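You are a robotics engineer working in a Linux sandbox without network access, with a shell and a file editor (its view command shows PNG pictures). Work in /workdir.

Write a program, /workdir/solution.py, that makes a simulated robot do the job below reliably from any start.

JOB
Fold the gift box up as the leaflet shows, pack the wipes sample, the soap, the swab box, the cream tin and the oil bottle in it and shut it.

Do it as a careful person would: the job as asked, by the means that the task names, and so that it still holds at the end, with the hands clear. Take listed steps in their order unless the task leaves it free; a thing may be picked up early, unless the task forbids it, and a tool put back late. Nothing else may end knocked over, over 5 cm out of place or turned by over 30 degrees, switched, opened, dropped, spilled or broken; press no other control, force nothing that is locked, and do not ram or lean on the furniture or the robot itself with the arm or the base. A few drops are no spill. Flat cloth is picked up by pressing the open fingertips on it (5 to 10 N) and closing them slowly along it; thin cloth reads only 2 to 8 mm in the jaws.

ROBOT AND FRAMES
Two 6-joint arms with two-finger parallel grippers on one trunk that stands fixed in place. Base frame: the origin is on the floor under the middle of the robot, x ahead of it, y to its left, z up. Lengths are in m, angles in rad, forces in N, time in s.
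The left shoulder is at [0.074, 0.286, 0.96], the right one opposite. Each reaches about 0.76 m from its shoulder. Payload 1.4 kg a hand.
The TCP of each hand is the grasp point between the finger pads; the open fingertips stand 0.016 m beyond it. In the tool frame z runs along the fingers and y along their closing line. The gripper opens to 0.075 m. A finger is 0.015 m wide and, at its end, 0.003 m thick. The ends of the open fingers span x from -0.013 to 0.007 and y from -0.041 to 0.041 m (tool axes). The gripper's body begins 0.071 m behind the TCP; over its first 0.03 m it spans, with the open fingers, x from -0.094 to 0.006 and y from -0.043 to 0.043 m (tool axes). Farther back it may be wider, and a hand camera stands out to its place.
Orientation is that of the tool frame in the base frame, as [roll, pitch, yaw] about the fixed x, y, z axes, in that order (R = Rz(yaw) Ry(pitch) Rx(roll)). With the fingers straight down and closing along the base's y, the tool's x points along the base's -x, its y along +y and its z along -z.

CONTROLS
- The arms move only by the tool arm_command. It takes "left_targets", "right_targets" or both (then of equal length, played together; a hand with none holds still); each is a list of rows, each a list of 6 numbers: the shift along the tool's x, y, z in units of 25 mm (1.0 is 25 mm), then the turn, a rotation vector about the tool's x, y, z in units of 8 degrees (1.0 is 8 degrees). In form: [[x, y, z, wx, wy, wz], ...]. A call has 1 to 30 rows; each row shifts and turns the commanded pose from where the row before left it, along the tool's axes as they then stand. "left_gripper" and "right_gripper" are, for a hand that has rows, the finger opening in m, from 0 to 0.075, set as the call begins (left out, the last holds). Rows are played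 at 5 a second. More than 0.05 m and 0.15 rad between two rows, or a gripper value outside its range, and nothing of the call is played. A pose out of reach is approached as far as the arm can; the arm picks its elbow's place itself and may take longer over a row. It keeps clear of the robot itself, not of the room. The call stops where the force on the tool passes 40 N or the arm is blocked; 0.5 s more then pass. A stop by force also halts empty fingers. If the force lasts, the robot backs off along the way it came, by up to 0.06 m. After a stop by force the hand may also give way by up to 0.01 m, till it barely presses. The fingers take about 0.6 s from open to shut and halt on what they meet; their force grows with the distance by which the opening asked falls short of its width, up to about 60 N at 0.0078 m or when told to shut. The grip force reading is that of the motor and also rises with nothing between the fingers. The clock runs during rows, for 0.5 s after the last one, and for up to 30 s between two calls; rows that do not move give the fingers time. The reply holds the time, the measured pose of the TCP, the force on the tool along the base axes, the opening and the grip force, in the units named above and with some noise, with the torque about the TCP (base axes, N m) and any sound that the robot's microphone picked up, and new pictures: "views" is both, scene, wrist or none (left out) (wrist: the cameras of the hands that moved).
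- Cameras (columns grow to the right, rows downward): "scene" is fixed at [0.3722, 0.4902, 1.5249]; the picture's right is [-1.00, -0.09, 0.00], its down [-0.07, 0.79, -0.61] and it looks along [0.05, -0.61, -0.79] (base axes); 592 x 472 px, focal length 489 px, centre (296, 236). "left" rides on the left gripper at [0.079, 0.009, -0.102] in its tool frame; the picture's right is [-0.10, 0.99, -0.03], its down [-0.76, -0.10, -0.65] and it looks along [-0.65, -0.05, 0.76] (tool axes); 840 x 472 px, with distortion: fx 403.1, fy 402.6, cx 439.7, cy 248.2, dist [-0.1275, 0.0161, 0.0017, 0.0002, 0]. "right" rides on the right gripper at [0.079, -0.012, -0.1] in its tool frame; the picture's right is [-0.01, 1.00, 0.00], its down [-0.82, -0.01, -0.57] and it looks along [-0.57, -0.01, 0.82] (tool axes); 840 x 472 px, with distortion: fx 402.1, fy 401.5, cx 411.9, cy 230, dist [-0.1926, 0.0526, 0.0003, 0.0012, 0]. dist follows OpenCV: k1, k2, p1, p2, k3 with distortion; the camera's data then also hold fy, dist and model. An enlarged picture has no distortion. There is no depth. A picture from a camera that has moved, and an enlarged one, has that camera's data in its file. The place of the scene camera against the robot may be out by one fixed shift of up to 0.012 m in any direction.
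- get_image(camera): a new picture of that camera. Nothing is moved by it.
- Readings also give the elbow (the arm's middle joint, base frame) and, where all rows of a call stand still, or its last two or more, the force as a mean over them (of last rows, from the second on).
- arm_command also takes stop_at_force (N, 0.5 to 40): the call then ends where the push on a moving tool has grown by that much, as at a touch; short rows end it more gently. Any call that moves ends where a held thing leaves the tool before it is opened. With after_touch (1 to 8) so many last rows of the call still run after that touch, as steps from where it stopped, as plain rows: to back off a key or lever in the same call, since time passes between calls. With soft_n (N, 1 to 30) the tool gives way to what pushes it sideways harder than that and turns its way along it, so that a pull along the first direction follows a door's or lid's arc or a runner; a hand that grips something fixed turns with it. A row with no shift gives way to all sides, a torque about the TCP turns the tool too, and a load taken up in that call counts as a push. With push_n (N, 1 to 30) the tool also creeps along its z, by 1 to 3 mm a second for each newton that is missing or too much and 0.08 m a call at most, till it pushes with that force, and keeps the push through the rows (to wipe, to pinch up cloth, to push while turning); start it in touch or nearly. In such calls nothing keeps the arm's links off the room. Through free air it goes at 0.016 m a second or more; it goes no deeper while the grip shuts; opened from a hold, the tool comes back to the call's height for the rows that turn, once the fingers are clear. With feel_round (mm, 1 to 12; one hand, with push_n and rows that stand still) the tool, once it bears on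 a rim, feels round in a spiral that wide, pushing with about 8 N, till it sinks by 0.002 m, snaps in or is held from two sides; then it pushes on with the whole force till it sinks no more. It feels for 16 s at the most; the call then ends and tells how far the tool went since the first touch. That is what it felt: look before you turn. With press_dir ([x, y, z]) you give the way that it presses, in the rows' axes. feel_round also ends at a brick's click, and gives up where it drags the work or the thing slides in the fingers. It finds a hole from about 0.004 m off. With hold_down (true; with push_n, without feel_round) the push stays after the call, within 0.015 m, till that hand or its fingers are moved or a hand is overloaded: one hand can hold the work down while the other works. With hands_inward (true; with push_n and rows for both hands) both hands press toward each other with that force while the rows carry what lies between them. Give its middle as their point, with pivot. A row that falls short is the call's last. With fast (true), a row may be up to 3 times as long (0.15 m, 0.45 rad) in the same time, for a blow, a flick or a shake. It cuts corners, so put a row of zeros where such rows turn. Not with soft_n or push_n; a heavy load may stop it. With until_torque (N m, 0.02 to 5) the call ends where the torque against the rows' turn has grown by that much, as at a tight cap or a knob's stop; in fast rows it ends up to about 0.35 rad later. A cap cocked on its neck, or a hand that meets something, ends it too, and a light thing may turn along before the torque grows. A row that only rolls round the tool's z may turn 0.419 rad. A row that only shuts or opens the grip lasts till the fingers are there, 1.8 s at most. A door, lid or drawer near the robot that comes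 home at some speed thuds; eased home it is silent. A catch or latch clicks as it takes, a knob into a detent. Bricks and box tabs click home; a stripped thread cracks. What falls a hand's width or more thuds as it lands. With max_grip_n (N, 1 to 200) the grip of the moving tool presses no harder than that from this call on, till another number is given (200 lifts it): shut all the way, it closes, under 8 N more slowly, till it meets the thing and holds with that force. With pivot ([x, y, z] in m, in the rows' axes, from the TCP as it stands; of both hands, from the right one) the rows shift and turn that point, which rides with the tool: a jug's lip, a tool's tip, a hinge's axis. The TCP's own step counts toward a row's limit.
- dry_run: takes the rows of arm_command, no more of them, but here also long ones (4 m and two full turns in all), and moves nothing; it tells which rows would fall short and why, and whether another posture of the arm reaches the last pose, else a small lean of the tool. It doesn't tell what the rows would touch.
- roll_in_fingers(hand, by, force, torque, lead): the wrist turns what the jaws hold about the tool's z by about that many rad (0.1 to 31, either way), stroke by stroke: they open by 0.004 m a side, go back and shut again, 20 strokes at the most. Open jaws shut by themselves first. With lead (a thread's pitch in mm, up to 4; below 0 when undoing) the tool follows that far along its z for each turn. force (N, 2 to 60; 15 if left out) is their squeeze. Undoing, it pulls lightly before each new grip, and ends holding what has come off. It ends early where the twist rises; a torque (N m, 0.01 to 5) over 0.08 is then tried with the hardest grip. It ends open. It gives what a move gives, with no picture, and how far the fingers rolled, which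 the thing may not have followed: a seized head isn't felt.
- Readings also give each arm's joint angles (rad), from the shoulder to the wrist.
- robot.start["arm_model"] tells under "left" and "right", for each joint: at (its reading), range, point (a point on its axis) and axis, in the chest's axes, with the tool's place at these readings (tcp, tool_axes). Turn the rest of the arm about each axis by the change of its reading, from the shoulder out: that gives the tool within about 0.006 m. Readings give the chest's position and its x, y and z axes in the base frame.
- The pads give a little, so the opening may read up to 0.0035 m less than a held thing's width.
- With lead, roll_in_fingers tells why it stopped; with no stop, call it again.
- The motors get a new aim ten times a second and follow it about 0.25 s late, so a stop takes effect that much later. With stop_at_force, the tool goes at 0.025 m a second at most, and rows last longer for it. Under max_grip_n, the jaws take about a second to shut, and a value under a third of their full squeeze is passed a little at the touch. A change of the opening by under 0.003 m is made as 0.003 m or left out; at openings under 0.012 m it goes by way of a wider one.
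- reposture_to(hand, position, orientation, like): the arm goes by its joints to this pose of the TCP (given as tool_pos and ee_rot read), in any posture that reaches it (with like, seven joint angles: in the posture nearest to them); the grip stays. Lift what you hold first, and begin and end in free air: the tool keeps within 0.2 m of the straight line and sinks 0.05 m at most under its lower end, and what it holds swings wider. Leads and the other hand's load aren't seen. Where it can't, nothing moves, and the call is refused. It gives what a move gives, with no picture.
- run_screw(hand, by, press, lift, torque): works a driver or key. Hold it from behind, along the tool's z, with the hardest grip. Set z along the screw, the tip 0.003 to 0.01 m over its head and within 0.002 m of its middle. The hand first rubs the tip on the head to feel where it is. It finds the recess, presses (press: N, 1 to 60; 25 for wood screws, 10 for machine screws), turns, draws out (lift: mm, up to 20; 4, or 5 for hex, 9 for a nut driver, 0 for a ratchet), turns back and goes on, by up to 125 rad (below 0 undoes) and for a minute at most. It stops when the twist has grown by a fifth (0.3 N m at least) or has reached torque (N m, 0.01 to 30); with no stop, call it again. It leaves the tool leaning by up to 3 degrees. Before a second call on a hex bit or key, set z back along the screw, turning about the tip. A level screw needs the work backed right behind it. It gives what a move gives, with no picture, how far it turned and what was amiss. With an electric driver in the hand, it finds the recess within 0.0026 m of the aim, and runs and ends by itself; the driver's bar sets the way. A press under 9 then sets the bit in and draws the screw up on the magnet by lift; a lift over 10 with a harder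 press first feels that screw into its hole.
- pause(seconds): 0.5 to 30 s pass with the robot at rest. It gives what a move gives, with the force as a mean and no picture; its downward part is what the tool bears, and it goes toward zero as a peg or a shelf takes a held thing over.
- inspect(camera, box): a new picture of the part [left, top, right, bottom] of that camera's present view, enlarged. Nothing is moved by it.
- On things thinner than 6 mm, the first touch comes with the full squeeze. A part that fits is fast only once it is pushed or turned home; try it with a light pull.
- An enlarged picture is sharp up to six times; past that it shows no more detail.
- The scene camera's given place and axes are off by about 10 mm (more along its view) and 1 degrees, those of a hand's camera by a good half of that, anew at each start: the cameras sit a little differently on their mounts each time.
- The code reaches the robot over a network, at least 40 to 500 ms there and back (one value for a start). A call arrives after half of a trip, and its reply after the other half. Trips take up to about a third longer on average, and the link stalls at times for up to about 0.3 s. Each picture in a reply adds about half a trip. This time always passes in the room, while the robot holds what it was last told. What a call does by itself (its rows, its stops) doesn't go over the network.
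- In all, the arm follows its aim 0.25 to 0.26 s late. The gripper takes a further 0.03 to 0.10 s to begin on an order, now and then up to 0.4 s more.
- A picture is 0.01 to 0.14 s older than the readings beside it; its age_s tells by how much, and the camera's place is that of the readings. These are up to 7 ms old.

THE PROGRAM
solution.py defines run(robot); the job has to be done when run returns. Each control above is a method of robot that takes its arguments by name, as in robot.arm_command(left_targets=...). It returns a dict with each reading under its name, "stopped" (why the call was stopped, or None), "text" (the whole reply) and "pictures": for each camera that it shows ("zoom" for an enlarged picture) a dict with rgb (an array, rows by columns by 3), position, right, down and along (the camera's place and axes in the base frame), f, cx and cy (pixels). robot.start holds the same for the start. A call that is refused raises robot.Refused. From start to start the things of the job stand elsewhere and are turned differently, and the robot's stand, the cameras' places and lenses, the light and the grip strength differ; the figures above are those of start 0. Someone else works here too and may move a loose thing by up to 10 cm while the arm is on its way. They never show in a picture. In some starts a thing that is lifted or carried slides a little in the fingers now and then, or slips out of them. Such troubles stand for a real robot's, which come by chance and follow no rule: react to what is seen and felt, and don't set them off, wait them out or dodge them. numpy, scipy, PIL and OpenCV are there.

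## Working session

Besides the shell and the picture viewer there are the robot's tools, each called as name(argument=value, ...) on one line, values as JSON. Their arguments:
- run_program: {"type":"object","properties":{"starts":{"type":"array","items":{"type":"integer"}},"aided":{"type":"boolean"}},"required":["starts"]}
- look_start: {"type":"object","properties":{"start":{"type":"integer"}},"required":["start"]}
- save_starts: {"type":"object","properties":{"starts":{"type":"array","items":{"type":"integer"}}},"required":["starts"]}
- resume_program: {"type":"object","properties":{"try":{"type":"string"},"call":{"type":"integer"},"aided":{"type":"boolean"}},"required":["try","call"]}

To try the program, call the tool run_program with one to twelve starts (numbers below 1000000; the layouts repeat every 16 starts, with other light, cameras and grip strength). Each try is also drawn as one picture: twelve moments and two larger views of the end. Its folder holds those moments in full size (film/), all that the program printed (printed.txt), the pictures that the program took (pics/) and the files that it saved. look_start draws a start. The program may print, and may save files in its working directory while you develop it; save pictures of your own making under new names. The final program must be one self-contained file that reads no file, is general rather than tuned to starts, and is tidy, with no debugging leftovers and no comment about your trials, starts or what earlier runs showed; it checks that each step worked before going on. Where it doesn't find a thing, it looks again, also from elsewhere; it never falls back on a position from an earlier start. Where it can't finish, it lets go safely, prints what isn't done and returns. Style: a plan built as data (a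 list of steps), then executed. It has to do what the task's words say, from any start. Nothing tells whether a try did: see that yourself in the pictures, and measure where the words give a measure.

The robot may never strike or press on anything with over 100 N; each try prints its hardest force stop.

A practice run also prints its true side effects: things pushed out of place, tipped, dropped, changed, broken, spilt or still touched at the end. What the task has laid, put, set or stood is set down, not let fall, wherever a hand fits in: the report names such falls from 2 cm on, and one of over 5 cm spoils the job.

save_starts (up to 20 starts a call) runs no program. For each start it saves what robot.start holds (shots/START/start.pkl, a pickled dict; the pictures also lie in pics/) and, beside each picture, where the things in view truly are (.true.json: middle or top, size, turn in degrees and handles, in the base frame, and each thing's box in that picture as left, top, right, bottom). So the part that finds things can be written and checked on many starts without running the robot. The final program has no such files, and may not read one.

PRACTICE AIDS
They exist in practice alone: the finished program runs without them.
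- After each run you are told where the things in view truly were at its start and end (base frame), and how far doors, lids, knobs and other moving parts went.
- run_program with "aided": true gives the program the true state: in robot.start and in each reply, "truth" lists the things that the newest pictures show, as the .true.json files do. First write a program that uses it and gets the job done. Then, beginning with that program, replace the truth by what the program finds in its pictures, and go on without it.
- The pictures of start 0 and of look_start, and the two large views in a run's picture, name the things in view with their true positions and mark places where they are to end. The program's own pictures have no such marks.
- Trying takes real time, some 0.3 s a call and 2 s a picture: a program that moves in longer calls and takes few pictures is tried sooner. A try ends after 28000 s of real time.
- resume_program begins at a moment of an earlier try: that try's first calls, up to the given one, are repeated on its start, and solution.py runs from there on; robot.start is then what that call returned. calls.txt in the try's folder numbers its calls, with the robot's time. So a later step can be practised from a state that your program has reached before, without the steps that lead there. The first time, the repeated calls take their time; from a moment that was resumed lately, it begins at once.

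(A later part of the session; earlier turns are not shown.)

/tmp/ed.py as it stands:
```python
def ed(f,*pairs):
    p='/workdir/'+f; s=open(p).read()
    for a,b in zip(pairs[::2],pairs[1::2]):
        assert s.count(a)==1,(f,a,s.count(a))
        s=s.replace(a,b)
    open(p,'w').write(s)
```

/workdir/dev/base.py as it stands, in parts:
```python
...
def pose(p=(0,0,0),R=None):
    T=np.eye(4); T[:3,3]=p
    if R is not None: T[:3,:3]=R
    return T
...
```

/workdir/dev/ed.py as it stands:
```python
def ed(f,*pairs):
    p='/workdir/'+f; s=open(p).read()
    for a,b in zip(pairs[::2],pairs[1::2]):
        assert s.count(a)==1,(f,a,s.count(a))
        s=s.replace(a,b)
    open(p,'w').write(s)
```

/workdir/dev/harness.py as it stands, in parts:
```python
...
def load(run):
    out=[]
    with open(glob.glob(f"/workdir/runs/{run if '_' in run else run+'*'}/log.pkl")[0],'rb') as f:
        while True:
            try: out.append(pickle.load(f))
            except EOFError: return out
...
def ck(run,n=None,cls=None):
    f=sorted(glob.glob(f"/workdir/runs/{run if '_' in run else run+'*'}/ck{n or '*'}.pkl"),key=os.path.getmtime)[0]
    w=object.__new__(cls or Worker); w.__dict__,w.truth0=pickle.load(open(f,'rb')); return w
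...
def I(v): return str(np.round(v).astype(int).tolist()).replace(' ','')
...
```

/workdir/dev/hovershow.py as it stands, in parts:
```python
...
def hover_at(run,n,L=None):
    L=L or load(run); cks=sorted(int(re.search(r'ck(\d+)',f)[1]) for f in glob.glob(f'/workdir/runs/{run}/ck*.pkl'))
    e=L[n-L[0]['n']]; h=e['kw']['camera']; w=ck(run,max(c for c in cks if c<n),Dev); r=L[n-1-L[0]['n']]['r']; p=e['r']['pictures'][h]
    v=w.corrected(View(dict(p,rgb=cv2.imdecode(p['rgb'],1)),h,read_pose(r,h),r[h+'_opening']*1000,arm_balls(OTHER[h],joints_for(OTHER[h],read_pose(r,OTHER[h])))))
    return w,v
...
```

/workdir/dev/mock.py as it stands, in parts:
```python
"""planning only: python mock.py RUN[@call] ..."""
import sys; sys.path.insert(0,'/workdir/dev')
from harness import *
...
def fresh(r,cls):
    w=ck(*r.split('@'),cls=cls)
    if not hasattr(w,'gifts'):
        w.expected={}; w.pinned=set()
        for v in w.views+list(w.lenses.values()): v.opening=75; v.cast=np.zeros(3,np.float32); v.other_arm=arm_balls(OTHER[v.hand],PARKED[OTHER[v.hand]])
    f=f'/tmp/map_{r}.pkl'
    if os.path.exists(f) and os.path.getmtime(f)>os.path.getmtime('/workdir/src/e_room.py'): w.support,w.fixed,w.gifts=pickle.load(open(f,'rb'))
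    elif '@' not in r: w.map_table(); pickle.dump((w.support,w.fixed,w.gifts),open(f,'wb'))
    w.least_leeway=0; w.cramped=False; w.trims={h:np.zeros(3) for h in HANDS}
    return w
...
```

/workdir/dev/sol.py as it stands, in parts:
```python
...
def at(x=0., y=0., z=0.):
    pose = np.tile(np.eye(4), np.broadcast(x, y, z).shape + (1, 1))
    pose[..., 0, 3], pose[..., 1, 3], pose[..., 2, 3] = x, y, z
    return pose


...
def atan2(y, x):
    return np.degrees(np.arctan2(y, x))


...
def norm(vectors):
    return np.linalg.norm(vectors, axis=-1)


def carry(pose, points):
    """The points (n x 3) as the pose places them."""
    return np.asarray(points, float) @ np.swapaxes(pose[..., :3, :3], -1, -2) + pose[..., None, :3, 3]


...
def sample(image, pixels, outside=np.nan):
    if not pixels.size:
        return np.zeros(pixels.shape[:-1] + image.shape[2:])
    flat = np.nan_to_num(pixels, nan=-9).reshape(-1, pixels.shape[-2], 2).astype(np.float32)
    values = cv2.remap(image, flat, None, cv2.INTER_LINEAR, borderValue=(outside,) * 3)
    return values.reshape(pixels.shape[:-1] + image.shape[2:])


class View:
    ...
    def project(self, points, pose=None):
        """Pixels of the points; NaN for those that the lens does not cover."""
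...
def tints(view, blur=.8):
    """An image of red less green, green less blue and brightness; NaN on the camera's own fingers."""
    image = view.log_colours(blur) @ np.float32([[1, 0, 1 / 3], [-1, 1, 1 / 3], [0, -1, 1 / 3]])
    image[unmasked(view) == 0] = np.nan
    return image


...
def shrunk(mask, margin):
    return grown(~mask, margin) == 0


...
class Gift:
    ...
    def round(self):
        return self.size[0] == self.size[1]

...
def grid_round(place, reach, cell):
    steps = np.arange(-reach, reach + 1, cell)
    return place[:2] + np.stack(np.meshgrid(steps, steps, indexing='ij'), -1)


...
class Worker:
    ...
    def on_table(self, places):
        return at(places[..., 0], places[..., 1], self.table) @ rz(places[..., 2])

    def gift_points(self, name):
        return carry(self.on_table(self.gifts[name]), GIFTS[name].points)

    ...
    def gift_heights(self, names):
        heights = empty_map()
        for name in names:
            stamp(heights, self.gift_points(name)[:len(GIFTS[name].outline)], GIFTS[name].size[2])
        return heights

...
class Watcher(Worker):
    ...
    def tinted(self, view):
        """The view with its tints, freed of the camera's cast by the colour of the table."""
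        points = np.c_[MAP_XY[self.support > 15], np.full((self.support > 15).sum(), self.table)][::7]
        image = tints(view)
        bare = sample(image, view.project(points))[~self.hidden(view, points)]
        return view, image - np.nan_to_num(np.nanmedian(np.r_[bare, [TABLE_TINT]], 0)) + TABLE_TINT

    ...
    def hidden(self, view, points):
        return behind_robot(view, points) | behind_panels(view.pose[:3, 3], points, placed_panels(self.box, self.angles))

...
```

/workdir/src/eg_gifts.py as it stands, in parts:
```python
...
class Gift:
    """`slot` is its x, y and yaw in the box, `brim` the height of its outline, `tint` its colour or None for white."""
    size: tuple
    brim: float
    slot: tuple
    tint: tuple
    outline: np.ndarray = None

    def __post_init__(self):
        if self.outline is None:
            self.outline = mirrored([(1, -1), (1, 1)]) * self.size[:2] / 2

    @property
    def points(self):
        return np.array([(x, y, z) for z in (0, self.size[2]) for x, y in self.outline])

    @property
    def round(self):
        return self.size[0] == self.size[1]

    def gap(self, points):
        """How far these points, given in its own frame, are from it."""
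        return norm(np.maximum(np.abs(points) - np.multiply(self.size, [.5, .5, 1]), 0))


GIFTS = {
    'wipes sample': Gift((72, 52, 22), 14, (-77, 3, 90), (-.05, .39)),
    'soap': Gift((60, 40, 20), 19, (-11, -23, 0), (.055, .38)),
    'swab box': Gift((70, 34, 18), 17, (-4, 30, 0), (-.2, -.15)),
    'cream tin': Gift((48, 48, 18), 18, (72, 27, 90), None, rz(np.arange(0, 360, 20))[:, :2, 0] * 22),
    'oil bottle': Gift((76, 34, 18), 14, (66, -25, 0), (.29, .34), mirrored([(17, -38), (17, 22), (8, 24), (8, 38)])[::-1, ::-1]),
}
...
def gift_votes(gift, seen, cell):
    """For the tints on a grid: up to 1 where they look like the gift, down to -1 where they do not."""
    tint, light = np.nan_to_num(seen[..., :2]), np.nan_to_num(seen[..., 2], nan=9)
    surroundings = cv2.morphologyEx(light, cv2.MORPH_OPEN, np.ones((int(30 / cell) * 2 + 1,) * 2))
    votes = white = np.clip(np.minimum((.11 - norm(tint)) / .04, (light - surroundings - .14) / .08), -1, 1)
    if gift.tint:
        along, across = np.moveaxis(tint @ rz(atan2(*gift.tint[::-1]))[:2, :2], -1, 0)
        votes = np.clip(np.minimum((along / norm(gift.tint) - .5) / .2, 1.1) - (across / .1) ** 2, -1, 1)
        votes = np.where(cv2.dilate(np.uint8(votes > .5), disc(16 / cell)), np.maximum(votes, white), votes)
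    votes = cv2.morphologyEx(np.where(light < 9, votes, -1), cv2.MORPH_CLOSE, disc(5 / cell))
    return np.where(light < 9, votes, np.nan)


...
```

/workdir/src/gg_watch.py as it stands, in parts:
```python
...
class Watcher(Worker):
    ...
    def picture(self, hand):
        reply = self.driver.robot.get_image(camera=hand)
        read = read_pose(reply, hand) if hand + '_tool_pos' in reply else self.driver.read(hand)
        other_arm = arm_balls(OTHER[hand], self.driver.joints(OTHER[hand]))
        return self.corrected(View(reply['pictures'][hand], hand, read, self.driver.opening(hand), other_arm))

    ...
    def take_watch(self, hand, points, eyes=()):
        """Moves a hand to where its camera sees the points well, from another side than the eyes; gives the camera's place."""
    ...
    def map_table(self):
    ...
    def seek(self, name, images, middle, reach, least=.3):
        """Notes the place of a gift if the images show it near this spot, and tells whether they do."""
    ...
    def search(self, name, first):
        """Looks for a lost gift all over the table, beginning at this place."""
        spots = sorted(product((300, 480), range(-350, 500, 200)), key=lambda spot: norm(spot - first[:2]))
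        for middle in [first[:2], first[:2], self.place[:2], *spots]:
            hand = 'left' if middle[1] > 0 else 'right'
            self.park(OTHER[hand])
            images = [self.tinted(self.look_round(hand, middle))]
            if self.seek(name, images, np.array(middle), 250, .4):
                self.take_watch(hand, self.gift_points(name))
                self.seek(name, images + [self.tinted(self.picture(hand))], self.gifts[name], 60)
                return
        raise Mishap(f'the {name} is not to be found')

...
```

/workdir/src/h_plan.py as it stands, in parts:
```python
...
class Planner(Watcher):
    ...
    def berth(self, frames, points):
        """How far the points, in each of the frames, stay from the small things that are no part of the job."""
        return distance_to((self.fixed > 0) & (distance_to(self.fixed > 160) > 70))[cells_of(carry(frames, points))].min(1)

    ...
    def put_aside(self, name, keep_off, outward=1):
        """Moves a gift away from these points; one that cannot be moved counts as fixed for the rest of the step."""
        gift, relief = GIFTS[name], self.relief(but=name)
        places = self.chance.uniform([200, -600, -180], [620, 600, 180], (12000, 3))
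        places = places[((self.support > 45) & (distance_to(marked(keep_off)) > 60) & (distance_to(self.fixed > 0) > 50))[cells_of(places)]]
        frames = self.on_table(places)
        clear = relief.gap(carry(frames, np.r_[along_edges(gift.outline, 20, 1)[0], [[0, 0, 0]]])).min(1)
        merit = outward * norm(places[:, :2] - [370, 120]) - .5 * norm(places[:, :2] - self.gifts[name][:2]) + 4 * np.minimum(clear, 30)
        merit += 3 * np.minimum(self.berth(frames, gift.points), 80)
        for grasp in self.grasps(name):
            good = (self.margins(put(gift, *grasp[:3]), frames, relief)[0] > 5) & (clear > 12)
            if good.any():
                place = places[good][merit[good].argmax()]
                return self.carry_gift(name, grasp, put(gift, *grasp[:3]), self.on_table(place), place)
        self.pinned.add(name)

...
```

View /tmp/a.png

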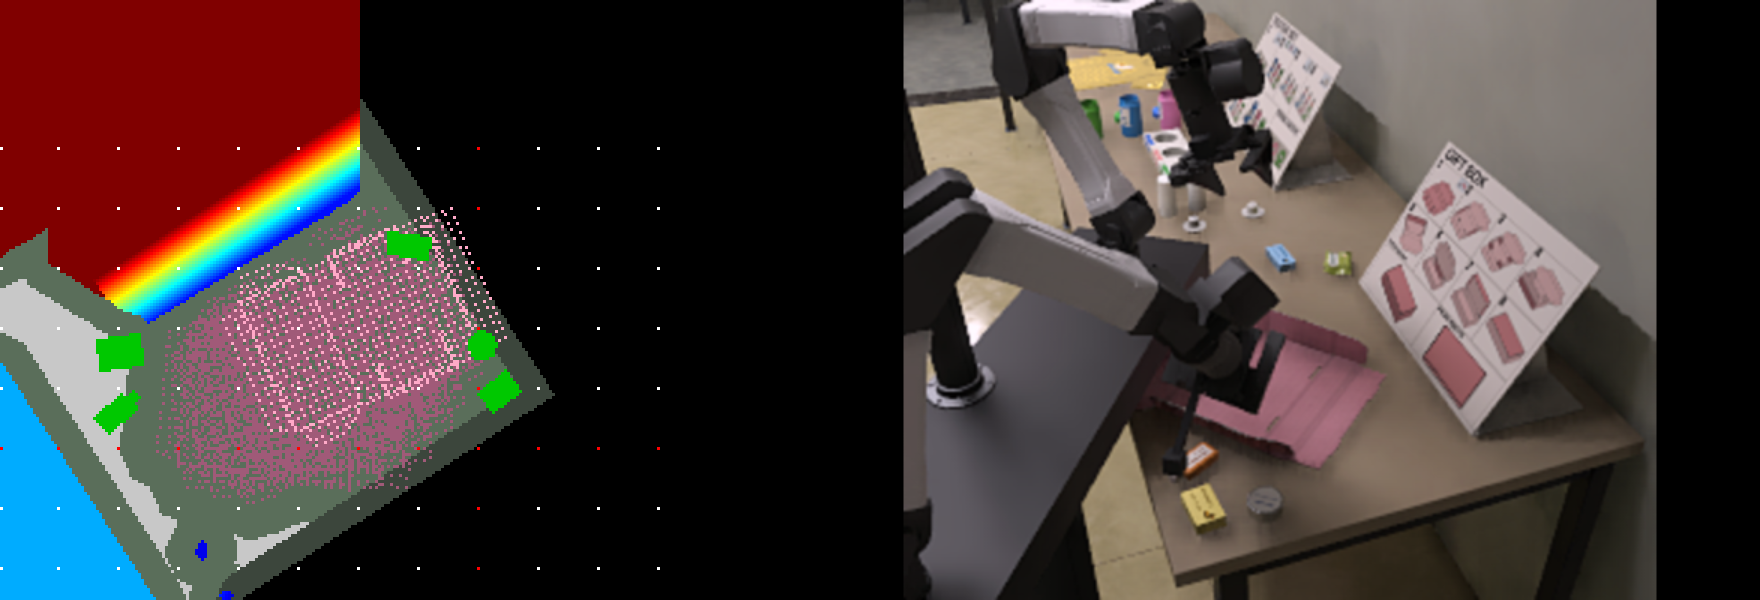

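```bash
cd /workdir && cat > /tmp/e.py <<'E'
import sys; sys.path.insert(0,'/workdir/dev')
from ed import ed
ed('src/h_plan.py',"uniform([200, -600, -180], [620, 600, 180], (12000, 3))","uniform([200, -600, -180], [620, 780, 180], (16000, 3))",
"""        merit = outward * norm(places[:, :2] - [370, 120]) - .5 * norm(places[:, :2] - self.gifts[name][:2]) + 4 * np.minimum(clear, 30)
        merit += 3 * np.minimum(self.berth(frames, gift.points), 80)""",
"""        merit = (outward * np.minimum(norm(places[:, :2] - [370, 120]), 500) - .5 * norm(places[:, :2] - self.gifts[name][:2])
                 + 4 * np.minimum(clear, 30) + 3 * np.minimum(self.berth(frames, gift.points), 80))""")
ed('src/gg_watch.py',"range(-350, 500, 200)","range(-350, 700, 200)")
ed('dev/mock.py',"w.least_leeway=0;","w.least_leeway=0; w.missed={};")
E
python /tmp/e.py; dev/build; (python dev/mock.py 083_start89@547 083_start89 > /tmp/m1.txt 2>&1 &) ; python dev/mock.py 082_start73 2>&1 | tail -3; sleep 60; cat /tmp/m1.txt; sed -n '/S 7[0-9]*-804/,/S 9[0-9]*-9.*oil/p' runs/083_start39/out.txt | cut -c1-140 | grep -v "^  [0-9]"
```

```text
082_start73[229,371,117]|ls>[269,331,117] oil[294,613] wip[375,642] swa[539,243] cre[232,51]|ls|ls|rs>[325,263,84]|rs|rs|right|left |lbe>[295,320,122]|lfe>[221,296,129]|rbe>[330,301,59]|rfe>[296,255,5] cre[243,26]|fw>[413,120,17] swa[207,580]|fw|fw>[345,231,17]|fw>[383,153,20]|flap>[387,137,30]|flap|rw>[454,176,76]|rw|lw>[469,217,104]|lw|bw>[461,215,135] soa[204,505]|wipes|soap|swab |cream|oil b|lid>[384,153,157]None 90s 281
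083_start89@547[268,264,-6]|fw>[428,144,24] cre[309,680] swa[396,703]|fw|fw>[334,184,6]|fw|flap>[379,182,36]|flap|rw>[443,176,71]|rw|lw>[461,193,100]|lw|bw>[466,199,133] soa[204,540]>[465,201,138]|wipes|soap|swab |cream|oil b|lid>[399,132,150]>[403,143,156]None 51s 282
S 773-804 cream tin pack [469,67,45] 
  way right [36,-10,50] z [7,-2,7] y [7,2,-7] q [-10,51,-10,45,46,-107]
  gift oil bottle [549,-247,-89] true [549,-244,-90] 0 [0.733, 0.751]
  way right [0,0,14] z [7,-2,7] y [7,2,-7] q [-5,53,-5,31,45,-98]
  way right [66,-25,13] z [-7,0,7] y [-7,0,-7] q [39,62,-20,4,4,-4]
T   trouble: a move ended early (stopped in row 5 (right hand): the held thing left the tool; the commanded pose is now the measured one)
  look 821 2 0.74  err [0,1,0] wt=12 iw=-11
S 804-821 oil bottle pack [468,66,45]  FAILED
  way right [36,0,47] z [7,0,7] y [7,0,-7] q [-9,67,-43,74,43,-103]
  gift oil bottle [0] true [535,-175,-59] 180 [0.733, 0.751]
T   trouble: the oil bottle is not to be found
  look 877 2 0.78  err [1,1,0] wt=12 iw=-11
S 821-877 oil bottle pack [468,67,45]  FAILED
  way right [-28,0,52] z [-5,0,8] y [-8,0,-5] q [25,52,-18,51,-33,80]
  gift oil bottle [534,-180,-59] true [535,-175,-59] 180 [0.733, 0.751]
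  way right [0,0,9] z [-5,0,8] y [-8,0,-5] q [21,58,-19,45,-32,79]
T   trouble: a move ended early (stopped in row 4 (right hand): the held thing left the tool; the commanded pose is now the measured one)
  look 921 2 0.71 UNSURE err [4,0,0] wt=12 iw=-11
  look 927 4 0.72 UNSURE err [3,0,0] wt=12 iw=-11
S 877-927 oil bottle pack [471,65,44] rs=89 FAILED
M slide right [471,65,44] -> [451,65,44] 6s
  way right [0,-61,28] z [-3,0,9] y [-9,0,-3] q [35,69,-46,47,3,-9]
  hover [-1.7  1.6  0.2]
  look 942 2 0.67  err [3,-1,0] wt=12 iw=-12
  way right [-28,0,52] z [-5,0,8] y [-8,0,-5] q [25,53,-21,54,-33,83]
  gift oil bottle [526,-180,-64] true [526,-183,-68] 180 [0.733, 0.751]
  way right [0,0,9] z [-5,0,8] y [-8,0,-5] q [22,58,-20,49,-33,85]
  way right [66,-25,12] z [-5,0,8] y [-8,0,-5] q [40,67,-36,26,3,-4]
  look 958 2 0.78 UNSURE err [2,-3,0] wt=12 iw=-12
  look 964 4 0.76 UNSURE err [2,-2,0] wt=12 iw=-12
S 927-964 oil bottle pack [457,58,44] 
```

```bash
cd /workdir && cat /tmp/m1.txt | tail -1; dev/step '083_start39' 'fw tuck' 50 1 | cut -c1-120 | tail -32; grep -h "wt=[0-9]" runs/083_start39/out.txt | grep "^  [0-9]" | tail -4; grep -c heard runs/083*/out.txt; dev/step '083_start39' 'oil bottle pack' 30 3 '^ +[0-9]' | cut -c1-120
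```

```text
083_start89[229,371,117]|ls>[269,331,117] oil[308,615] wip[527,229] cre[231,62] swa[238,630]|ls>[271,319,111]|ls|rs>[274,231,77]|rs|rs crePIN0[231,62,-33]|right|left |lbe>[318,331,113]|lfe>[214,289,130] cre[201,543]|rbe>[301,257,62]|rfe>[282,228,20] wip[343,543]|fw>[452,132,28]|fw|fw>[347,196,6]|fw|flap>[364,183,31]|flap|rw>[455,118,65]|rw|lw>[496,118,36]|lw|bw>[416,127,8] cre[239,408]|wipes|soap|swab |cream|oil b|lid>[401,119,6]None 92s 317
 way right [0,-150,75] z [-3,-7,7] y [-10,2,-2] q [23,38,17,3,38,30]
 hover [ 6.5 -3.7 0.7]
 475 2 l d[-3,3,-5] 1deg F[0,-1,-17] o0.0 g39
 477 3 r d[0,1,0] 0deg F[1,0,-1] o45.0 g0
 478 4 r d[0,2,4] 1deg F[2,4,-2] o45.4 g1 fw=88 wt=48 lfe=96 rfe=96
 479 5 r d[1,2,5] 1deg F[1,1,-5] o45.4 g2 fw=92 wt=64 iw=6 ls=82 lfe=106 rs=82 rfe=106
 480 6 r d[-1,-1,-1] 1deg F[1,0,-12] o45.4 g2 wt=89 iw=12 ls=92 rs=92
 481 7 r d[-1,-1,5] 1deg F[1,-1,-10] o42.5 g11 wt=87 iw=17 lfe=105
 482 8 r d[0,-2,4] 1deg F[1,-1,-15] o41.8 g9 fw=91 iw=18 lfe=104 rfe=104
 483 9 r d[0,-3,2] 1deg F[1,0,-16] o41.4 g5 iw=23 lfe=102 rfe=102
 487 10 r d[-1,-4,-20] 1deg F[0,-2,4] o40.3 g4 fw=87 wt=89 iw=48 ls=89 lfe=89 rs=89 rfe=89 [399,126,734,10,0]
 491 17 r d[-2,-1,-10] 1deg F[-1,0,-4] o32.8 g5 iw=60
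 495 18 r d[-2,-3,-10] 1deg F[-1,-2,-6] o25.9 g4 fw=88 wt=90 iw=67
 496 19 r d[-2,-2,-9] 1deg F[2,3,-2] o21.2 g32 wt=87 iw=76
 497 20 r d[-2,-3,-2] 1deg F[1,1,-6] o27.4 g9 wt=86 iw=69
 498 21 r d[-1,-3,-1] 1deg F[-1,0,1] o8.6 g47 fw=90 wt=71 iw=109
 499 22 r d[1,0,1] 0deg F[3,2,-1] o13.7 g0 wt=70 [399,128,734,10,0]
 500 23 r d[1,0,1] 0deg F[2,2,-2] o8.3 g56 iw=111
 501 24 r d[1,0,1] 0deg F[0,0,-2] o8.6 g24
 503 25 r d[1,0,10] 1deg F[3,1,-4] o9.0 g25 wt=78 iw=103
 504 26 r d[2,-1,2] 0deg F[0,1,0] o13.0 g0
 505 27 r d[2,0,2] 0deg F[0,1,-2] o8.6 g56
 506 28 r d[2,0,2] 0deg F[2,1,-1] o9.0 g24
 heard click, click
 508 29 r d[2,0,11] 0deg F[3,3,-4] o9.0 g25 wt=80 iw=101
 509 34 r d[1,0,-7] 1deg F[-1,-1,1] o18.0 g0
 513 36 r d[0,-1,0] 0deg F[0,0,0] o0.0 g43
 515 37 r d[-5,2,-6] 0deg F[1,1,-24] o0.0 g43 wt=88 iw=91
 516 40 r d[-1,-2,-9] 0deg F[-2,-2,0] o0.0 g43
 517 41 l d[1,1,-1] 0deg F[-1,0,1] o0.0 g39
 look 523 2 0.84 err [2,3,0] wt=7 iw=-7
S 454-523 fw tuck [393,133,11] fw=89 wt=95 iw=84 ls=90 lfe=89 rs=90
  566 4 l d[-1,1,-3] 0deg F[-2,1,0] o29.9 g0 wt=85
  682 4 l d[-4,0,-5] 1deg F[-1,2,0] o29.9 g0 wt=83
  779 3 r d[2,-1,1] 1deg F[-1,-1,-2] o9.0 g36 wt=82 [475,62,734,44,0]
  936 4 r d[1,-1,-2] 0deg F[-2,0,0] o29.9 g0 wt=80
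runs/083_start34/out.txt:1
runs/083_start37/out.txt:1
runs/083_start39/out.txt:1
runs/083_start40/out.txt:1
runs/083_start44/out.txt:1
runs/083_start48/out.txt:1
runs/083_start52/out.txt:1
runs/083_start89/out.txt:0
083_start39
 808 0 r d[-1,0,2] 0deg F[1,-1,0] o55.8 g0
 809 1 r d[0,-2,1] 0deg F[0,0,0] o35.3 g8
 810 2 r d[-1,1,-5] 1deg F[0,-1,0] o35.3 g9
083_start39
083_start39
 909 0 r d[1,1,2] 0deg F[0,0,0] o56.2 g0
 910 1 r d[1,1,0] 0deg F[0,0,0] o33.8 g7
 913 2 r d[0,1,-5] 1deg F[0,1,0] o0.0 g0
```

```bash
cd /workdir && cat > /tmp/t.py <<'E'
import sys; sys.path.insert(0,'/workdir/dev')
from hovershow import *
run='083_start39'; L=load(run); ims=[]; name='oil bottle'; t=np.array([535,-175,-59.])
for n in [e['n'] for e in L if 821<e['n']<908 and e['name']=='get_image']:
    try: w,v=hover_at(run,n,L)
    except KeyError: continue
    u=v.project(carry(w.on_table(t),GIFTS[name].points)).reshape(2,-1,2)
    if not np.isfinite(u).all() or (u<0).any() or (u>[840,472]).any(): continue
    taken = np.maximum(w.fixed, w.gift_heights(w.gifts.keys() - {name})) > 0
    sp=partial(spot_gift,GIFTS[name],[w.tinted(v)],w.table,hidden=w.hidden,taken=shrunk(taken,5)|(w.support<-30))
    p,m=sp(grid_round(t,66,1.5),range(-180,180,3)); q,m2=sp(grid_round(t,250,CELL),range(0,360,20))
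    print(n,'hidden',w.hidden(v,carry(w.on_table(t),GIFTS[name].points)).mean(),I(p),round(m,2),I(q),round(m2,2),I(v.pose[:3,3]))
    im=np.uint8(v.rgb)[...,::-1].copy(); c=u.mean((0,1)); ims.append(cv2.warpAffine(im,np.array([[1.3,0,100-1.3*c[0]],[0,1.3,100-1.3*c[1]]]),(200,200)))
cv2.imwrite('/tmp/a.png',np.hstack(ims[:8]))
E
python /tmp/t.py; grep -n "def best_match" -A22 src/*.py | cut -d- -f3- 
```

```text
826 hidden 0.0 [530,-174,-63] 0.19 [530,-170,300] 0.17 [557,-424,809]
829 hidden 0.0 [540,-192,-63] 0.18 [715,-300,340] 0.22 [488,-368,1084]
832 hidden 0.0 [532,-182,-57] 0.34 [535,-185,300] 0.26 [462,-322,997]
837 hidden 0.0 [536,-175,-69] 0.13 [365,-25,140] 0.18 [387,354,1054]
842 hidden 0.0 [532,-181,-60] 0.35 [530,-180,300] 0.32 [349,-297,1083]
845 hidden 0.0 [530,-187,-60] 0.32 [530,-190,300] 0.3 [344,-464,1108]
848 hidden 0.0 [530,-180,-60] 0.34 [530,-180,300] 0.33 [315,-314,1087]
851 hidden 0.0 [532,-184,-60] 0.36 [530,-185,300] 0.31 [387,-352,1174]
856 hidden 0.0 [524,-158,-69] 0.13 [390,-45,320] 0.22 [418,292,1100]
876 hidden 0.0 [526,-162,-57] 0.21 [525,-160,300] 0.29 [311,346,1106]
882 hidden 0.0 [556,-156,78] 0.09 [450,-35,40] 0.25 [323,-24,1179]
885 hidden 0.0 [535,-178,-60] 0.34 [535,-175,300] 0.32 [301,-66,1135]
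888 hidden 0.0 [554,-178,-78] 0.07 [495,0,220] 0.26 [337,45,1147]
891 hidden 0.0 [541,-133,-180] 0.05 [560,55,40] 0.19 [519,252,1005]
894 hidden 0.0 [535,-175,-60] 0.29 [525,-160,120] 0.32 [381,117,1080]
897 hidden 0.0 [0,0,0] 0 [310,35,300] 0.13 [234,292,1166]
902 hidden 0.0 [534,-180,-60] 0.4 [535,-180,300] 0.34 [460,-343,1097]
905 hidden 0.0 [535,-180,-60] 0.43 [535,-180,300] 0.33 [560,-302,969]
src/d_view.py:73:def best_match(votes, edges, grid, outline, yaws, rim):
    """The x, y and yaw at which an outline follows the edges, with high votes inside and low ones round it, and how well."""
    cell = grid[1, 0, 0] - grid[0, 0, 0]
    half, best = int((norm(outline).max() + rim) / cell) + 2, (np.zeros(3), 0)
    for yaw in yaws:
        corners = np.rint(8 * (outline @ rz(yaw)[:2, :2].T / cell + half)).astype(np.int32)
        inside = cv2.blur(cv2.fillPoly(np.zeros((2 * half + 1,) * 2, np.float32), [corners[:, ::-1]], 1, shift=3), (3, 3))
        around, border = cv2.dilate(inside, disc(rim / cell)) - inside, edges_of(inside, .3)
        border /= np.abs(border).sum()
        match = sum(cv2.filter2D(np.float32(image), -1, np.float32(stencil), borderType=cv2.BORDER_CONSTANT) for image, stencil in (
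            (votes / 4, inside / inside.sum() - around / around.sum()), (edges.real / 2, border.real), (edges.imag / 2, border.imag)))
        if match.max() > best[1]:
            best = np.r_[grid.reshape(-1, 2)[match.argmax()], yaw].astype(float), match.max()
    return best


def camera_on_blank(view, guess, least=30):
    """The camera's pose in the frame of the flat blank and its covariance, or None unless that many points of its outline fit."""
    points, normals = along_edges(BLANK, 5, 2)
    points[:, 2] = 2 * HALF_BOARD
    pink, bright, pose = view.pinkness(), view.brightness(), guess
    for reach in (40, 30, 20, 12, 8, 5, 4):
        pixels = view.project(points, pose)
```

View /tmp/a.png

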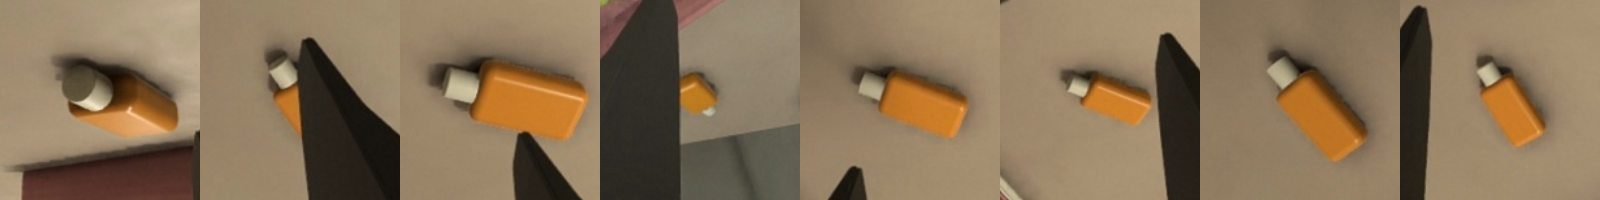

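```bash
cd /workdir && cat > /tmp/t.py <<'E'
import sys; sys.path.insert(0,'/workdir/dev')
from hovershow import *
run='083_start39'; L=load(run); name='oil bottle'; t=np.array([535,-178,-59.])
for n in (832,842,848,851):
    w,v=hover_at(run,n,L); _,im=w.tinted(v)
    print(np.round(np.median(sample(im,v.project(carry(w.on_table(t),[[x,y,14] for x in (-25,-10,5) for y in (-8,0,8)]))),0),2).tolist())
del L
for run in ('083_start39','083_start40','083_start44','082_start33','082_start46'):
    w=ck(run,None,Dev); ims=[w.tinted(v) for v in w.views]; o=[]
    for name in GIFTS:
        if not GIFTS[name].tint: continue
        pts=carry(w.on_table(w.gifts[name]),[[x,y,14] for x in range(-25,20,4) for y in range(-14,15,4)])
        a=np.concatenate([sample(im,v.project(pts))[~w.hidden(v,pts)] for v,im in ims]); a=a[np.isfinite(a[:,0])][:,:2]@rz(atan2(*GIFTS[name].tint[::-1]))[:2,:2]; a=a[a[:,0]>np.median(a[:,0])]
        o.append(f"{name[:4]} {np.median(a[:,0]):.2f} {np.median(a[:,1]):.2f}")
    print(run,o)
E
python /tmp/t.py; grep -n "def tints" -A8 src/*.py | cut -d- -f3-
```

```text
[nan, nan, nan]
[0.36000001430511475, 0.7699999809265137, -0.2199999988079071]
[0.36000001430511475, 0.7699999809265137, -0.1899999976158142]
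[0.3700000047683716, 0.7699999809265137, -0.2199999988079071]
083_start39 ['wipe 0.57 0.01', 'soap 0.51 0.01', 'swab 0.26 -0.06', 'oil  0.70 0.15']
083_start40 ['wipe 0.47 0.01', 'soap 0.42 -0.01', 'swab 0.28 -0.02', 'oil  0.54 0.03']
083_start44 ['wipe 0.52 0.04', 'soap 0.51 -0.00', 'swab 0.32 -0.09', 'oil  0.57 0.10']
082_start33 ['wipe 0.41 -0.02', 'soap 0.47 -0.03', 'swab 0.23 0.02', 'oil  0.47 0.02']
082_start46 ['wipe 0.46 -0.01', 'soap 0.54 -0.00', 'swab 0.32 0.07', 'oil  0.50 0.00']
src/e_room.py:75:def tints(view, blur=.8):
    """An image of red less green, green less blue and brightness; NaN on the camera's own fingers."""
    image = view.log_colours(blur) @ np.float32([[1, 0, 1 / 3], [-1, 1, 1 / 3], [0, -1, 1 / 3]])
    image[unmasked(view) == 0] = np.nan
    return image


def behind_trunk(camera, points):
    """Which of the points the robot's trunk hides from a camera at this place."""
```

```bash
cd /workdir && cat > /tmp/e.py <<'E'
import sys; sys.path.insert(0,'/workdir/dev')
from ed import ed
ed('src/eg_gifts.py',"""    tint: tuple
""","""    tint: tuple
    hue_leeway: float
""",
"(-.05, .39)),","(-.05, .39), .1),","(.055, .38)),","(.055, .38), .1),","(-.2, -.15)),","(-.2, -.15), .15),",
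"90), None, rz","90), None, 0, rz","(.29, .34), mirrored","(.25, .37), .16, mirrored","(across / .1)","(across / gift.hue_leeway)")
ed('src/gg_watch.py',"""            if self.seek(name, images, np.array(middle), 250, .4):
                self.take_watch(hand, self.gift_points(name))
                self.seek(name, images + [self.tinted(self.picture(hand))], self.gifts[name], 60)
                return
""","""            if self.seek(name, images, np.array(middle), 250):
                self.take_watch(hand, self.gift_points(name))
                if self.seek(name, images + [self.tinted(self.picture(hand))], self.gifts.pop(name), 60, .33):
                    return
""")
E
cat > dev/giftmatch.py <<'E'
import sys; sys.path.insert(0,'/workdir/dev')
from harness import *
M=[]; old=sol.spot_gift
def spy(*a,**k): r=old(*a,**k); M.append(r[1]); return r
sol.spot_gift=spy
for run in sorted(sum((glob.glob('runs/'+g) for g in sys.argv[1:]),[])):
    w=ck(run[5:],None,Dev); M[:]=[]; w.map_table(); T=w.truth0
    print(run[5:],*[f"{n[:4]} {m:.2f} {norm(w.gifts[n][:2]-(w.fix@at(*np.array(T[n]['centre'][:2])*1000))[:2,3]):.0f}" if n in w.gifts else n+' NONE' for n,m in zip(sorted(GIFTS,key=lambda n:GIFTS[n].tint is None),M[1::2])])
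E
python dev/giftmatch.py '083*' ; python /tmp/e.py; dev/build; python dev/giftmatch.py '083*' '082*'
```

```text
083_start34 wipe 0.51 2 soap 0.43 2 swab 0.60 3 oil  0.65 3 crea 0.64 2
083_start37 wipe 0.57 0 soap 0.63 1 swab 0.68 1 oil  0.53 1 crea 0.63 0
083_start39 wipe 0.52 2 soap 0.55 0 swab 0.50 3 oil  0.42 1 crea 0.53 2
083_start40 wipe 0.51 6 soap 0.59 2 swab 0.58 1 oil  0.61 1 crea 0.60 2
083_start44 wipe 0.52 3 soap 0.66 2 swab 0.55 3 oil  0.58 2 crea 0.65 3
083_start48 wipe 0.56 2 soap 0.61 4 swab 0.63 1 oil  0.61 2 crea 0.64 2
083_start52 wipe 0.34 4 soap 0.46 2 swab 0.59 3 oil  0.55 3 crea 0.60 3
083_start89 wipe 0.52 2 soap 0.63 2 swab 0.61 3 oil  0.63 1 crea 0.57 2
082_start33 wipe 0.57 2 soap 0.64 2 swab 0.65 3 oil  0.57 1 crea 0.69 2
082_start35 wipe 0.43 2 soap 0.58 1 swab 0.69 1 oil  0.50 1 crea 0.64 1
082_start36 wipe 0.46 4 soap 0.61 1 swab 0.65 1 oil  0.50 2 crea 0.49 2
082_start38 wipe 0.52 2 soap 0.50 1 swab 0.63 3 oil  0.51 2 crea 0.67 4
082_start45 wipe 0.56 1 soap 0.59 1 swab 0.66 2 oil  0.57 2 crea 0.57 1
082_start46 wipe 0.52 3 soap 0.52 2 swab 0.69 2 oil  0.53 3 crea 0.49 1
082_start47 wipe 0.48 1 soap 0.66 1 swab 0.69 1 oil  0.64 1 crea 0.69 1
082_start73 wipe 0.49 0 soap 0.59 2 swab 0.60 0 oil  0.55 1 crea 0.50 2
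083_start34 wipe 0.51 2 soap 0.43 2 swab 0.66 3 oil  0.61 3 crea 0.64 2
083_start37 wipe 0.57 0 soap 0.63 1 swab 0.69 1 oil  0.58 1 crea 0.63 0
083_start39 wipe 0.52 2 soap 0.55 0 swab 0.56 3 oil  0.55 0 crea 0.53 1
083_start40 wipe 0.51 6 soap 0.59 2 swab 0.60 1 oil  0.61 1 crea 0.60 2
083_start44 wipe 0.52 3 soap 0.66 2 swab 0.63 3 oil  0.62 2 crea 0.65 3
083_start48 wipe 0.56 2 soap 0.61 4 swab 0.64 1 oil  0.62 2 crea 0.64 2
083_start52 wipe 0.34 4 soap 0.46 2 swab 0.63 3 oil  0.44 3 crea 0.60 3
083_start89 wipe 0.52 2 soap 0.63 2 swab 0.64 3 oil  0.60 1 crea 0.57 2
```

```bash
cd /workdir && cat > /tmp/t.py <<'E'
import sys; sys.path.insert(0,'/workdir/dev')
from hovershow import *
rows=[]
for run in ('083_start52','083_start34','082_start35','082_start36'):
    w=ck(run,None,Dev); ims=[w.tinted(v) for v in w.views]; o=[]
    for name in GIFTS:
        if not GIFTS[name].tint: continue
        pts=carry(w.on_table(w.gifts[name]),[[x,y,14] for x in range(-25,20,4) for y in range(-14,15,4)])
        a=np.concatenate([sample(im,v.project(pts))[~w.hidden(v,pts)] for v,im in ims]); a=a[np.isfinite(a[:,0])][:,:2]@rz(atan2(*GIFTS[name].tint[::-1]))[:2,:2]; a=a[a[:,0]>np.median(a[:,0])]
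        o.append(f"{name[:4]} {np.median(a[:,0]):.2f} {np.median(a[:,1]):.2f}")
    print(run,o)
    pts=np.concatenate([w.gift_points(n) for n in GIFTS if n!='cream tin'])
    v=max(w.views,key=lambda v:np.isfinite(sample(tints(v),v.project(pts))[:,0]).sum()); rows.append(cv2.resize(np.uint8(v.rgb)[...,::-1],None,fx=.5,fy=.5,interpolation=cv2.INTER_AREA))
cv2.imwrite('/tmp/a.png',np.hstack(rows))
E
python /tmp/t.py; head -12 runs/083_start52/out.txt | cut -c1-120;  grep -B3 -A3 "has been moved" runs/083_start52/out.txt | cut -c1-100
```

```text
083_start52 ['wipe 0.39 -0.05', 'soap 0.52 -0.01', 'swab 0.33 0.08', 'oil  0.53 -0.10']
083_start34 ['wipe 0.46 -0.02', 'soap 0.40 -0.06', 'swab 0.31 0.07', 'oil  0.58 -0.04']
082_start35 ['wipe 0.37 -0.02', 'soap 0.43 -0.05', 'swab 0.27 0.05', 'oil  0.54 -0.14']
082_start36 ['wipe 0.40 -0.01', 'soap 0.49 -0.01', 'swab 0.25 -0.06', 'oil  0.46 0.02']
T   trouble: the flat box has not been seen well enough
S survey [334,263,75] 737.6 20 5
ck 148  t 280.2
M slide left [334,263,75] -> [374,223,75] 2s
  way left [0,0,57] z [0,0,10] y [-10,0,0] q [-42,42,-3,51,0,3]
  gift swab box [339,49,-45] true [342,49,135] 0 [0.737, 0.755]
  way left [0,0,5] z [0,0,10] y [-10,0,0] q [-42,48,0,43,0,3]
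  152 0 l d[-1,-1,3] 0deg F[0,1,0] o56.0 g0
  153 1 l d[0,0,1] 0deg F[0,0,0] o33.2 g10
  154 2 l d[0,1,-5] 0deg F[0,0,1] o33.2 g11
  way left [0,0,5] z [0,0,10] y [-10,0,0] q [33,67,-37,61,1,-106]
  157 1 l d[-1,-1,2] 0deg F[-2,1,-3] o33.2 g11
  169 2 l d[-1,2,-5] 0deg F[-1,0,0] o45.8 g0
M aside soap [455,45,-105] [413,530,4]
  way left [0,50,3] z [0,0,10] y [10,0,0] q [-18,18,55,18,1,88]
T   trouble: the box has been moved
  look 180 2 0.76 UNSURE err [-1,0,0] 
  look 186 4 0.77 UNSURE err [-2,0,0] 
S 148-186 rs bend [332,263,76]  FAILED
--
  look 206 4 0.72 UNSURE err [-2,0,0] 
M slide left [353,244,76] -> [353,204,76] 2s
  way left [0,50,3] z [0,0,10] y [10,0,0] q [-21,22,49,20,1,84]
T   trouble: the box has been moved
  look 219 2 0.84  err [-1,0,0] 
S 186-219 rs bend [354,244,76]  FAILED
  way left [148,84,1] z [0,1,10] y [-10,0,0] q [31,27,40,20,-1,-45]
--
  look 234 2 0.87  err [-2,-1,0] 
S 219-234 rs bend [354,242,76] rbe=13
  way left [145,87,5] z [0,-2,10] y [0,10,2] q [14,38,23,40,7,28]
T   trouble: the box has been moved
  look 247 2 0.79  err [-2,1,0] 
S 234-247 rs lever [353,244,76]  FAILED
M slide left [353,244,76] -> [353,204,76] 2s
```

View /tmp/a.png

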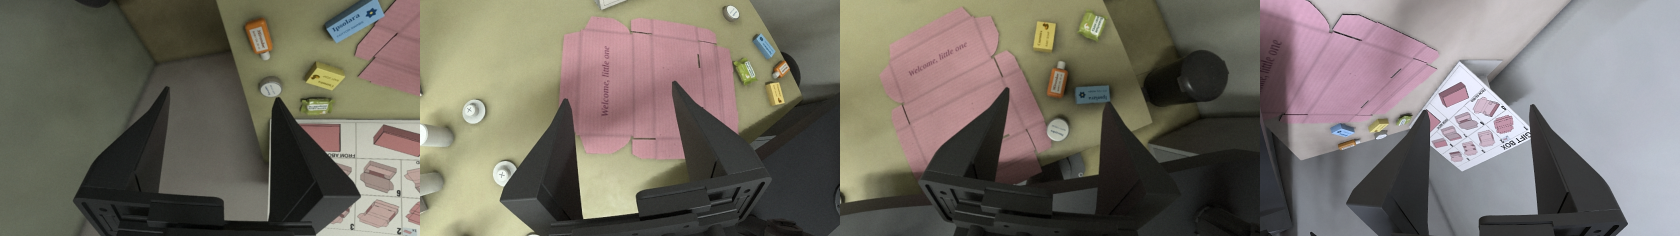

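```bash
cd /workdir && cat src/d_view.py | sed -n '1,72p;88,167p'; sed -n 55,75p src/e_room.py; grep -n "def card_level" -A10 src/*.py | cut -d- -f3-
```

```text
# ---------------------------------------------------------------- pictures

def sample(image, pixels, outside=np.nan):
    if not pixels.size:
        return np.zeros(pixels.shape[:-1] + image.shape[2:])
    flat = np.nan_to_num(pixels, nan=-9).reshape(-1, pixels.shape[-2], 2).astype(np.float32)
    values = cv2.remap(image, flat, None, cv2.INTER_LINEAR, borderValue=(outside,) * 3)
    return values.reshape(pixels.shape[:-1] + image.shape[2:])


class View:
    """A picture with its camera. `given` is the pose that came with it, `pose` the corrected one."""

    def __init__(self, picture, hand=None, read=None, opening=75, other_arm=None):
        self.hand, self.read, self.opening, self.other_arm = hand, read, opening, other_arm
        self.rgb = np.asarray(picture['rgb'], np.uint8)
        self.given = at(*np.multiply(picture['position'], 1000))
        axes = np.array([picture['right'], picture['down'], picture['along']]).T
        self.given[:3, :3] = Rotation.from_matrix(axes).as_matrix()
        self.pose = self.given
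        self.focal = np.array([picture['f'], picture.get('fy', picture['f'])])
        self.centre = np.array([picture['cx'], picture['cy']]) - .5
        self.distortion = np.array(picture.get('dist', np.zeros(5)), float)

    def project(self, points, pose=None):
        """Pixels of the points; NaN for those that the lens does not cover."""
        pose = self.pose if pose is None else pose
        local = (points - pose[:3, 3]) @ pose[:3, :3]
        depth = np.where(local[..., 2] > norm(local[..., :2]) / 1.7, local[..., 2], np.nan)
        x, y = local[..., 0] / depth, local[..., 1] / depth
        k1, k2, p1, p2, k3 = self.distortion
        r2 = x * x + y * y
        gain = 1 + r2 * (k1 + r2 * (k2 + r2 * k3))
        bent = [x * gain + 2 * p1 * x * y + p2 * (r2 + 2 * x * x), y * gain + p1 * (r2 + 2 * y * y) + 2 * p2 * x * y]
        return np.stack(bent, -1) * self.focal + self.centre

    def log_colours(self, blur=.8):
        return np.log(cv2.GaussianBlur(self.rgb.astype(np.float32), (0, 0), blur) + 25)

    def pinkness(self):
        return self.log_colours() @ np.float32([1, -2, 1])

    def brightness(self):
        return self.log_colours().mean(2)


# The table is mapped in square cells.
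CELL = 5
MAP_CORNER = np.array([-50, -650])
MAP_XY = MAP_CORNER + CELL * np.stack(np.meshgrid(np.arange(200), np.arange(290), indexing='ij'), -1)


def disc(radius):
    return cv2.getStructuringElement(cv2.MORPH_ELLIPSE, (2 * round(radius) + 1,) * 2)


def cells_of(points):
    cells = np.clip(np.rint((points[..., :2] - MAP_CORNER) / CELL).astype(int), 0, np.array(MAP_XY.shape[:2]) - 1)
    return cells[..., 0], cells[..., 1]


def from_above(view, image, height, grid=MAP_XY):
    """The image as it falls on a grid's cells at that height."""
    return sample(image, view.project(np.dstack([grid, np.full(grid.shape[:2], height)])))


def edges_of(image, faint):
    """For each cell, a complex number: near 1 in size on an edge that is more than faint, at twice the angle of its normal."""
    squares = np.nan_to_num(np.atleast_3d((np.gradient(image, axis=0) + 1j * np.gradient(image, axis=1)) ** 2).sum(2))
    return squares / (np.abs(squares) + faint ** 2)



def camera_on_blank(view, guess, least=30):
    """The camera's pose in the frame of the flat blank and its covariance, or None unless that many points of its outline fit."""
    points, normals = along_edges(BLANK, 5, 2)
    points[:, 2] = 2 * HALF_BOARD
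    pink, bright, pose = view.pinkness(), view.brightness(), guess
    for reach in (40, 30, 20, 12, 8, 5, 4):
        pixels = view.project(points, pose)
        way = view.project(points + np.cross([0, 0, 1], normals), pose) - pixels
        out = np.c_[-way[:, 1], way[:, 0]] / norm(way)[:, None]
        steps = np.arange(-reach - 3, reach + 3.1, .25)
        values = sample(pink, pixels[:, None] + out[:, None] * steps[:, None])
        drop = np.nan_to_num(sum(values[:, 12 - k:len(steps) - 12 - k] - values[:, 12 + k:len(steps) - 12 + k]
                                 for k in (3, 6, 9)) / 3)
        edge = pixels + out * steps[12 + drop.argmax(1), None]
        good = (drop.max(1) > .1) & (sample(bright, edge + out * 12) > sample(bright, edge - out * 4) - .55)
        if good.sum() < 50:
            return None

        def misfit(change):
            found = np.nan_to_num(view.project(points[good], pose @ from_vector(change)) - edge[good])
            return np.r_[(found * out[good]).sum(1), change * .03]

        fit = least_squares(misfit, np.zeros(6), loss='cauchy', f_scale=reach / 6, max_nfev=15)
        pose = pose @ from_vector(fit.x)
    shown = sample(unmasked(view), view.project(points, pose), 0) * ~behind_robot(view, carry(view.pose @ inv(pose), points))
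    if np.median(np.abs(fit.fun)) > .7 or shown[good] @ (np.abs(fit.fun[:-6]) < 1.5) < max(.66 * shown.sum(), least):
        return None
    return pose, inv(fit.jac.T @ fit.jac) * 1.5 ** 2


OPEN_TIPS = np.array([[-38.7, 6, 0], [38.7, 6, 0]])


def find_fingertips(views):
    """The pixels of the two open fingertips in these pictures of one hand camera; NaN where unclear."""
    tips = np.full((2, 2), np.nan)
    for i, (u, v) in enumerate(np.rint(np.nan_to_num(views[0].project(OPEN_TIPS, inv(views[0].read) @ views[0].given)))):
        patches = [cv2.getRectSubPix(view.rgb, (120, 100), (u - .5, v + 9.5)).mean(2) for view in views]
        patch = cv2.GaussianBlur(np.median([patch / patch.mean() for patch in patches], 0), (0, 0), .7)
        level, _ = cv2.threshold(np.uint8(patch / patch.max() * 255), 0, 1, cv2.THRESH_OTSU)
        _, labels = cv2.connectedComponents(np.uint8(patch / patch.max() * 255 <= level))
        if labels[-1].any():
            rows, columns = np.nonzero(labels == np.bincount(labels[-1][labels[-1] > 0]).argmax())
            top = rows < rows.min() + 4
            if rows.min() > 2 and 12 < top.sum() < 50:
                tips[i] = u - 60 + columns[top].mean(), v - 40 + rows.min() - .5
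    return tips


def calibrate(arms, sightings, place, height):
    """Fits the arms' errors, the blank's place and the table's height to (view, pose, covariance)s."""
    play = np.diag([.8, .8, .8, .15, .15, .15]) ** 2
    stacks, tips = {}, {}
    for hand in HANDS:
        own = [(view.read, view.given, inv(pose), inv(np.linalg.cholesky(covariance + play)))
               for view, pose, covariance in sightings if view.hand == hand]
        if own:
            stacks[hand] = [np.array(column) for column in zip(*own)]
            views = [view for view, _, _ in sightings if view.hand == hand]
            tips[hand] = views[0], find_fingertips(views)

    def misfit(values):
        blank = at(*(place[:2] + values[36:38]), height + values[39]) @ rz(place[2] + values[38])
        parts = [values[36:] / 30]
        for hand, errors in zip(HANDS, values[:36].reshape(2, 18)):
            arms[hand].errors = errors * Arm.ERROR_SPREAD
            parts.append(errors)
            if hand in stacks:
                read, given, seen, weight = stacks[hand]
                off = to_vector(seen @ inv(blank) @ arms[hand].true_camera(read, given))
                parts.append((weight @ off[..., None]).ravel())
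                view, pixels = tips[hand]
                camera = inv(view.read) @ view.given @ from_vector(arms[hand].errors[12:])
                parts.append(np.nan_to_num(view.project(OPEN_TIPS, camera) - pixels).ravel())
        return np.concatenate(parts)

    values = least_squares(misfit, np.zeros(40), loss='soft_l1', f_scale=2, max_nfev=25).x
    misfit(values)
    return place + values[36:39], height + values[39]


def in_sight(view, hand_poses, points):
    """Which of the points the hand camera of this view would show, clear of the open fingers."""
    local = carry(inv(hand_poses), points)
    camera = inv(view.read) @ view.given
    return sample(unmasked(view), view.project(local, camera), 0) > .5


def unmasked(view):
    """An image that is 0 where a hand camera sees its own hand."""
    mask = np.ones(view.rgb.shape[:2], np.float32)
    fingers = [[(side * (view.opening / 2 + x), y, z) for z, thickness in ((-5, 3), (42, 10), (68, 22), (85, 24))
                for x in (-5, thickness + 5) for y in (10, 2 - finger_width(z))] for side in (-1, 1)]
    for part in (*fingers, list(product((-45, 0, 45), (-30, -10, 10), (64, 75)))):
        pixels = view.project(np.array(part), inv(view.read) @ view.given)
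        cv2.fillConvexPoly(mask, cv2.convexHull(pixels[~np.isnan(pixels[:, 0])].astype(np.int32)), 0)
    return mask


def tints(view, blur=.8):
src/e_room.py:186:def card_level(view):
    """An image that is above 0 on the pink card and below it on most else; NaN on the camera's own fingers."""
    pink = np.where(unmasked(view), view.pinkness(), np.nan) if view.hand else view.pinkness()
    levels = np.arange(-.3, .65, .02)
    counts = np.convolve(np.histogram(pink[::3, ::3], levels)[0], np.hanning(9), 'same')
    return pink - np.float32(levels[(counts[:-19] * (counts[19:] + 300)).argmax()] + .21)


def find_blank(views, table):
    """Rough x, y and yaw of the flat blank, and how well it matches. Dark things may stand in front of it."""
    votes = []
```

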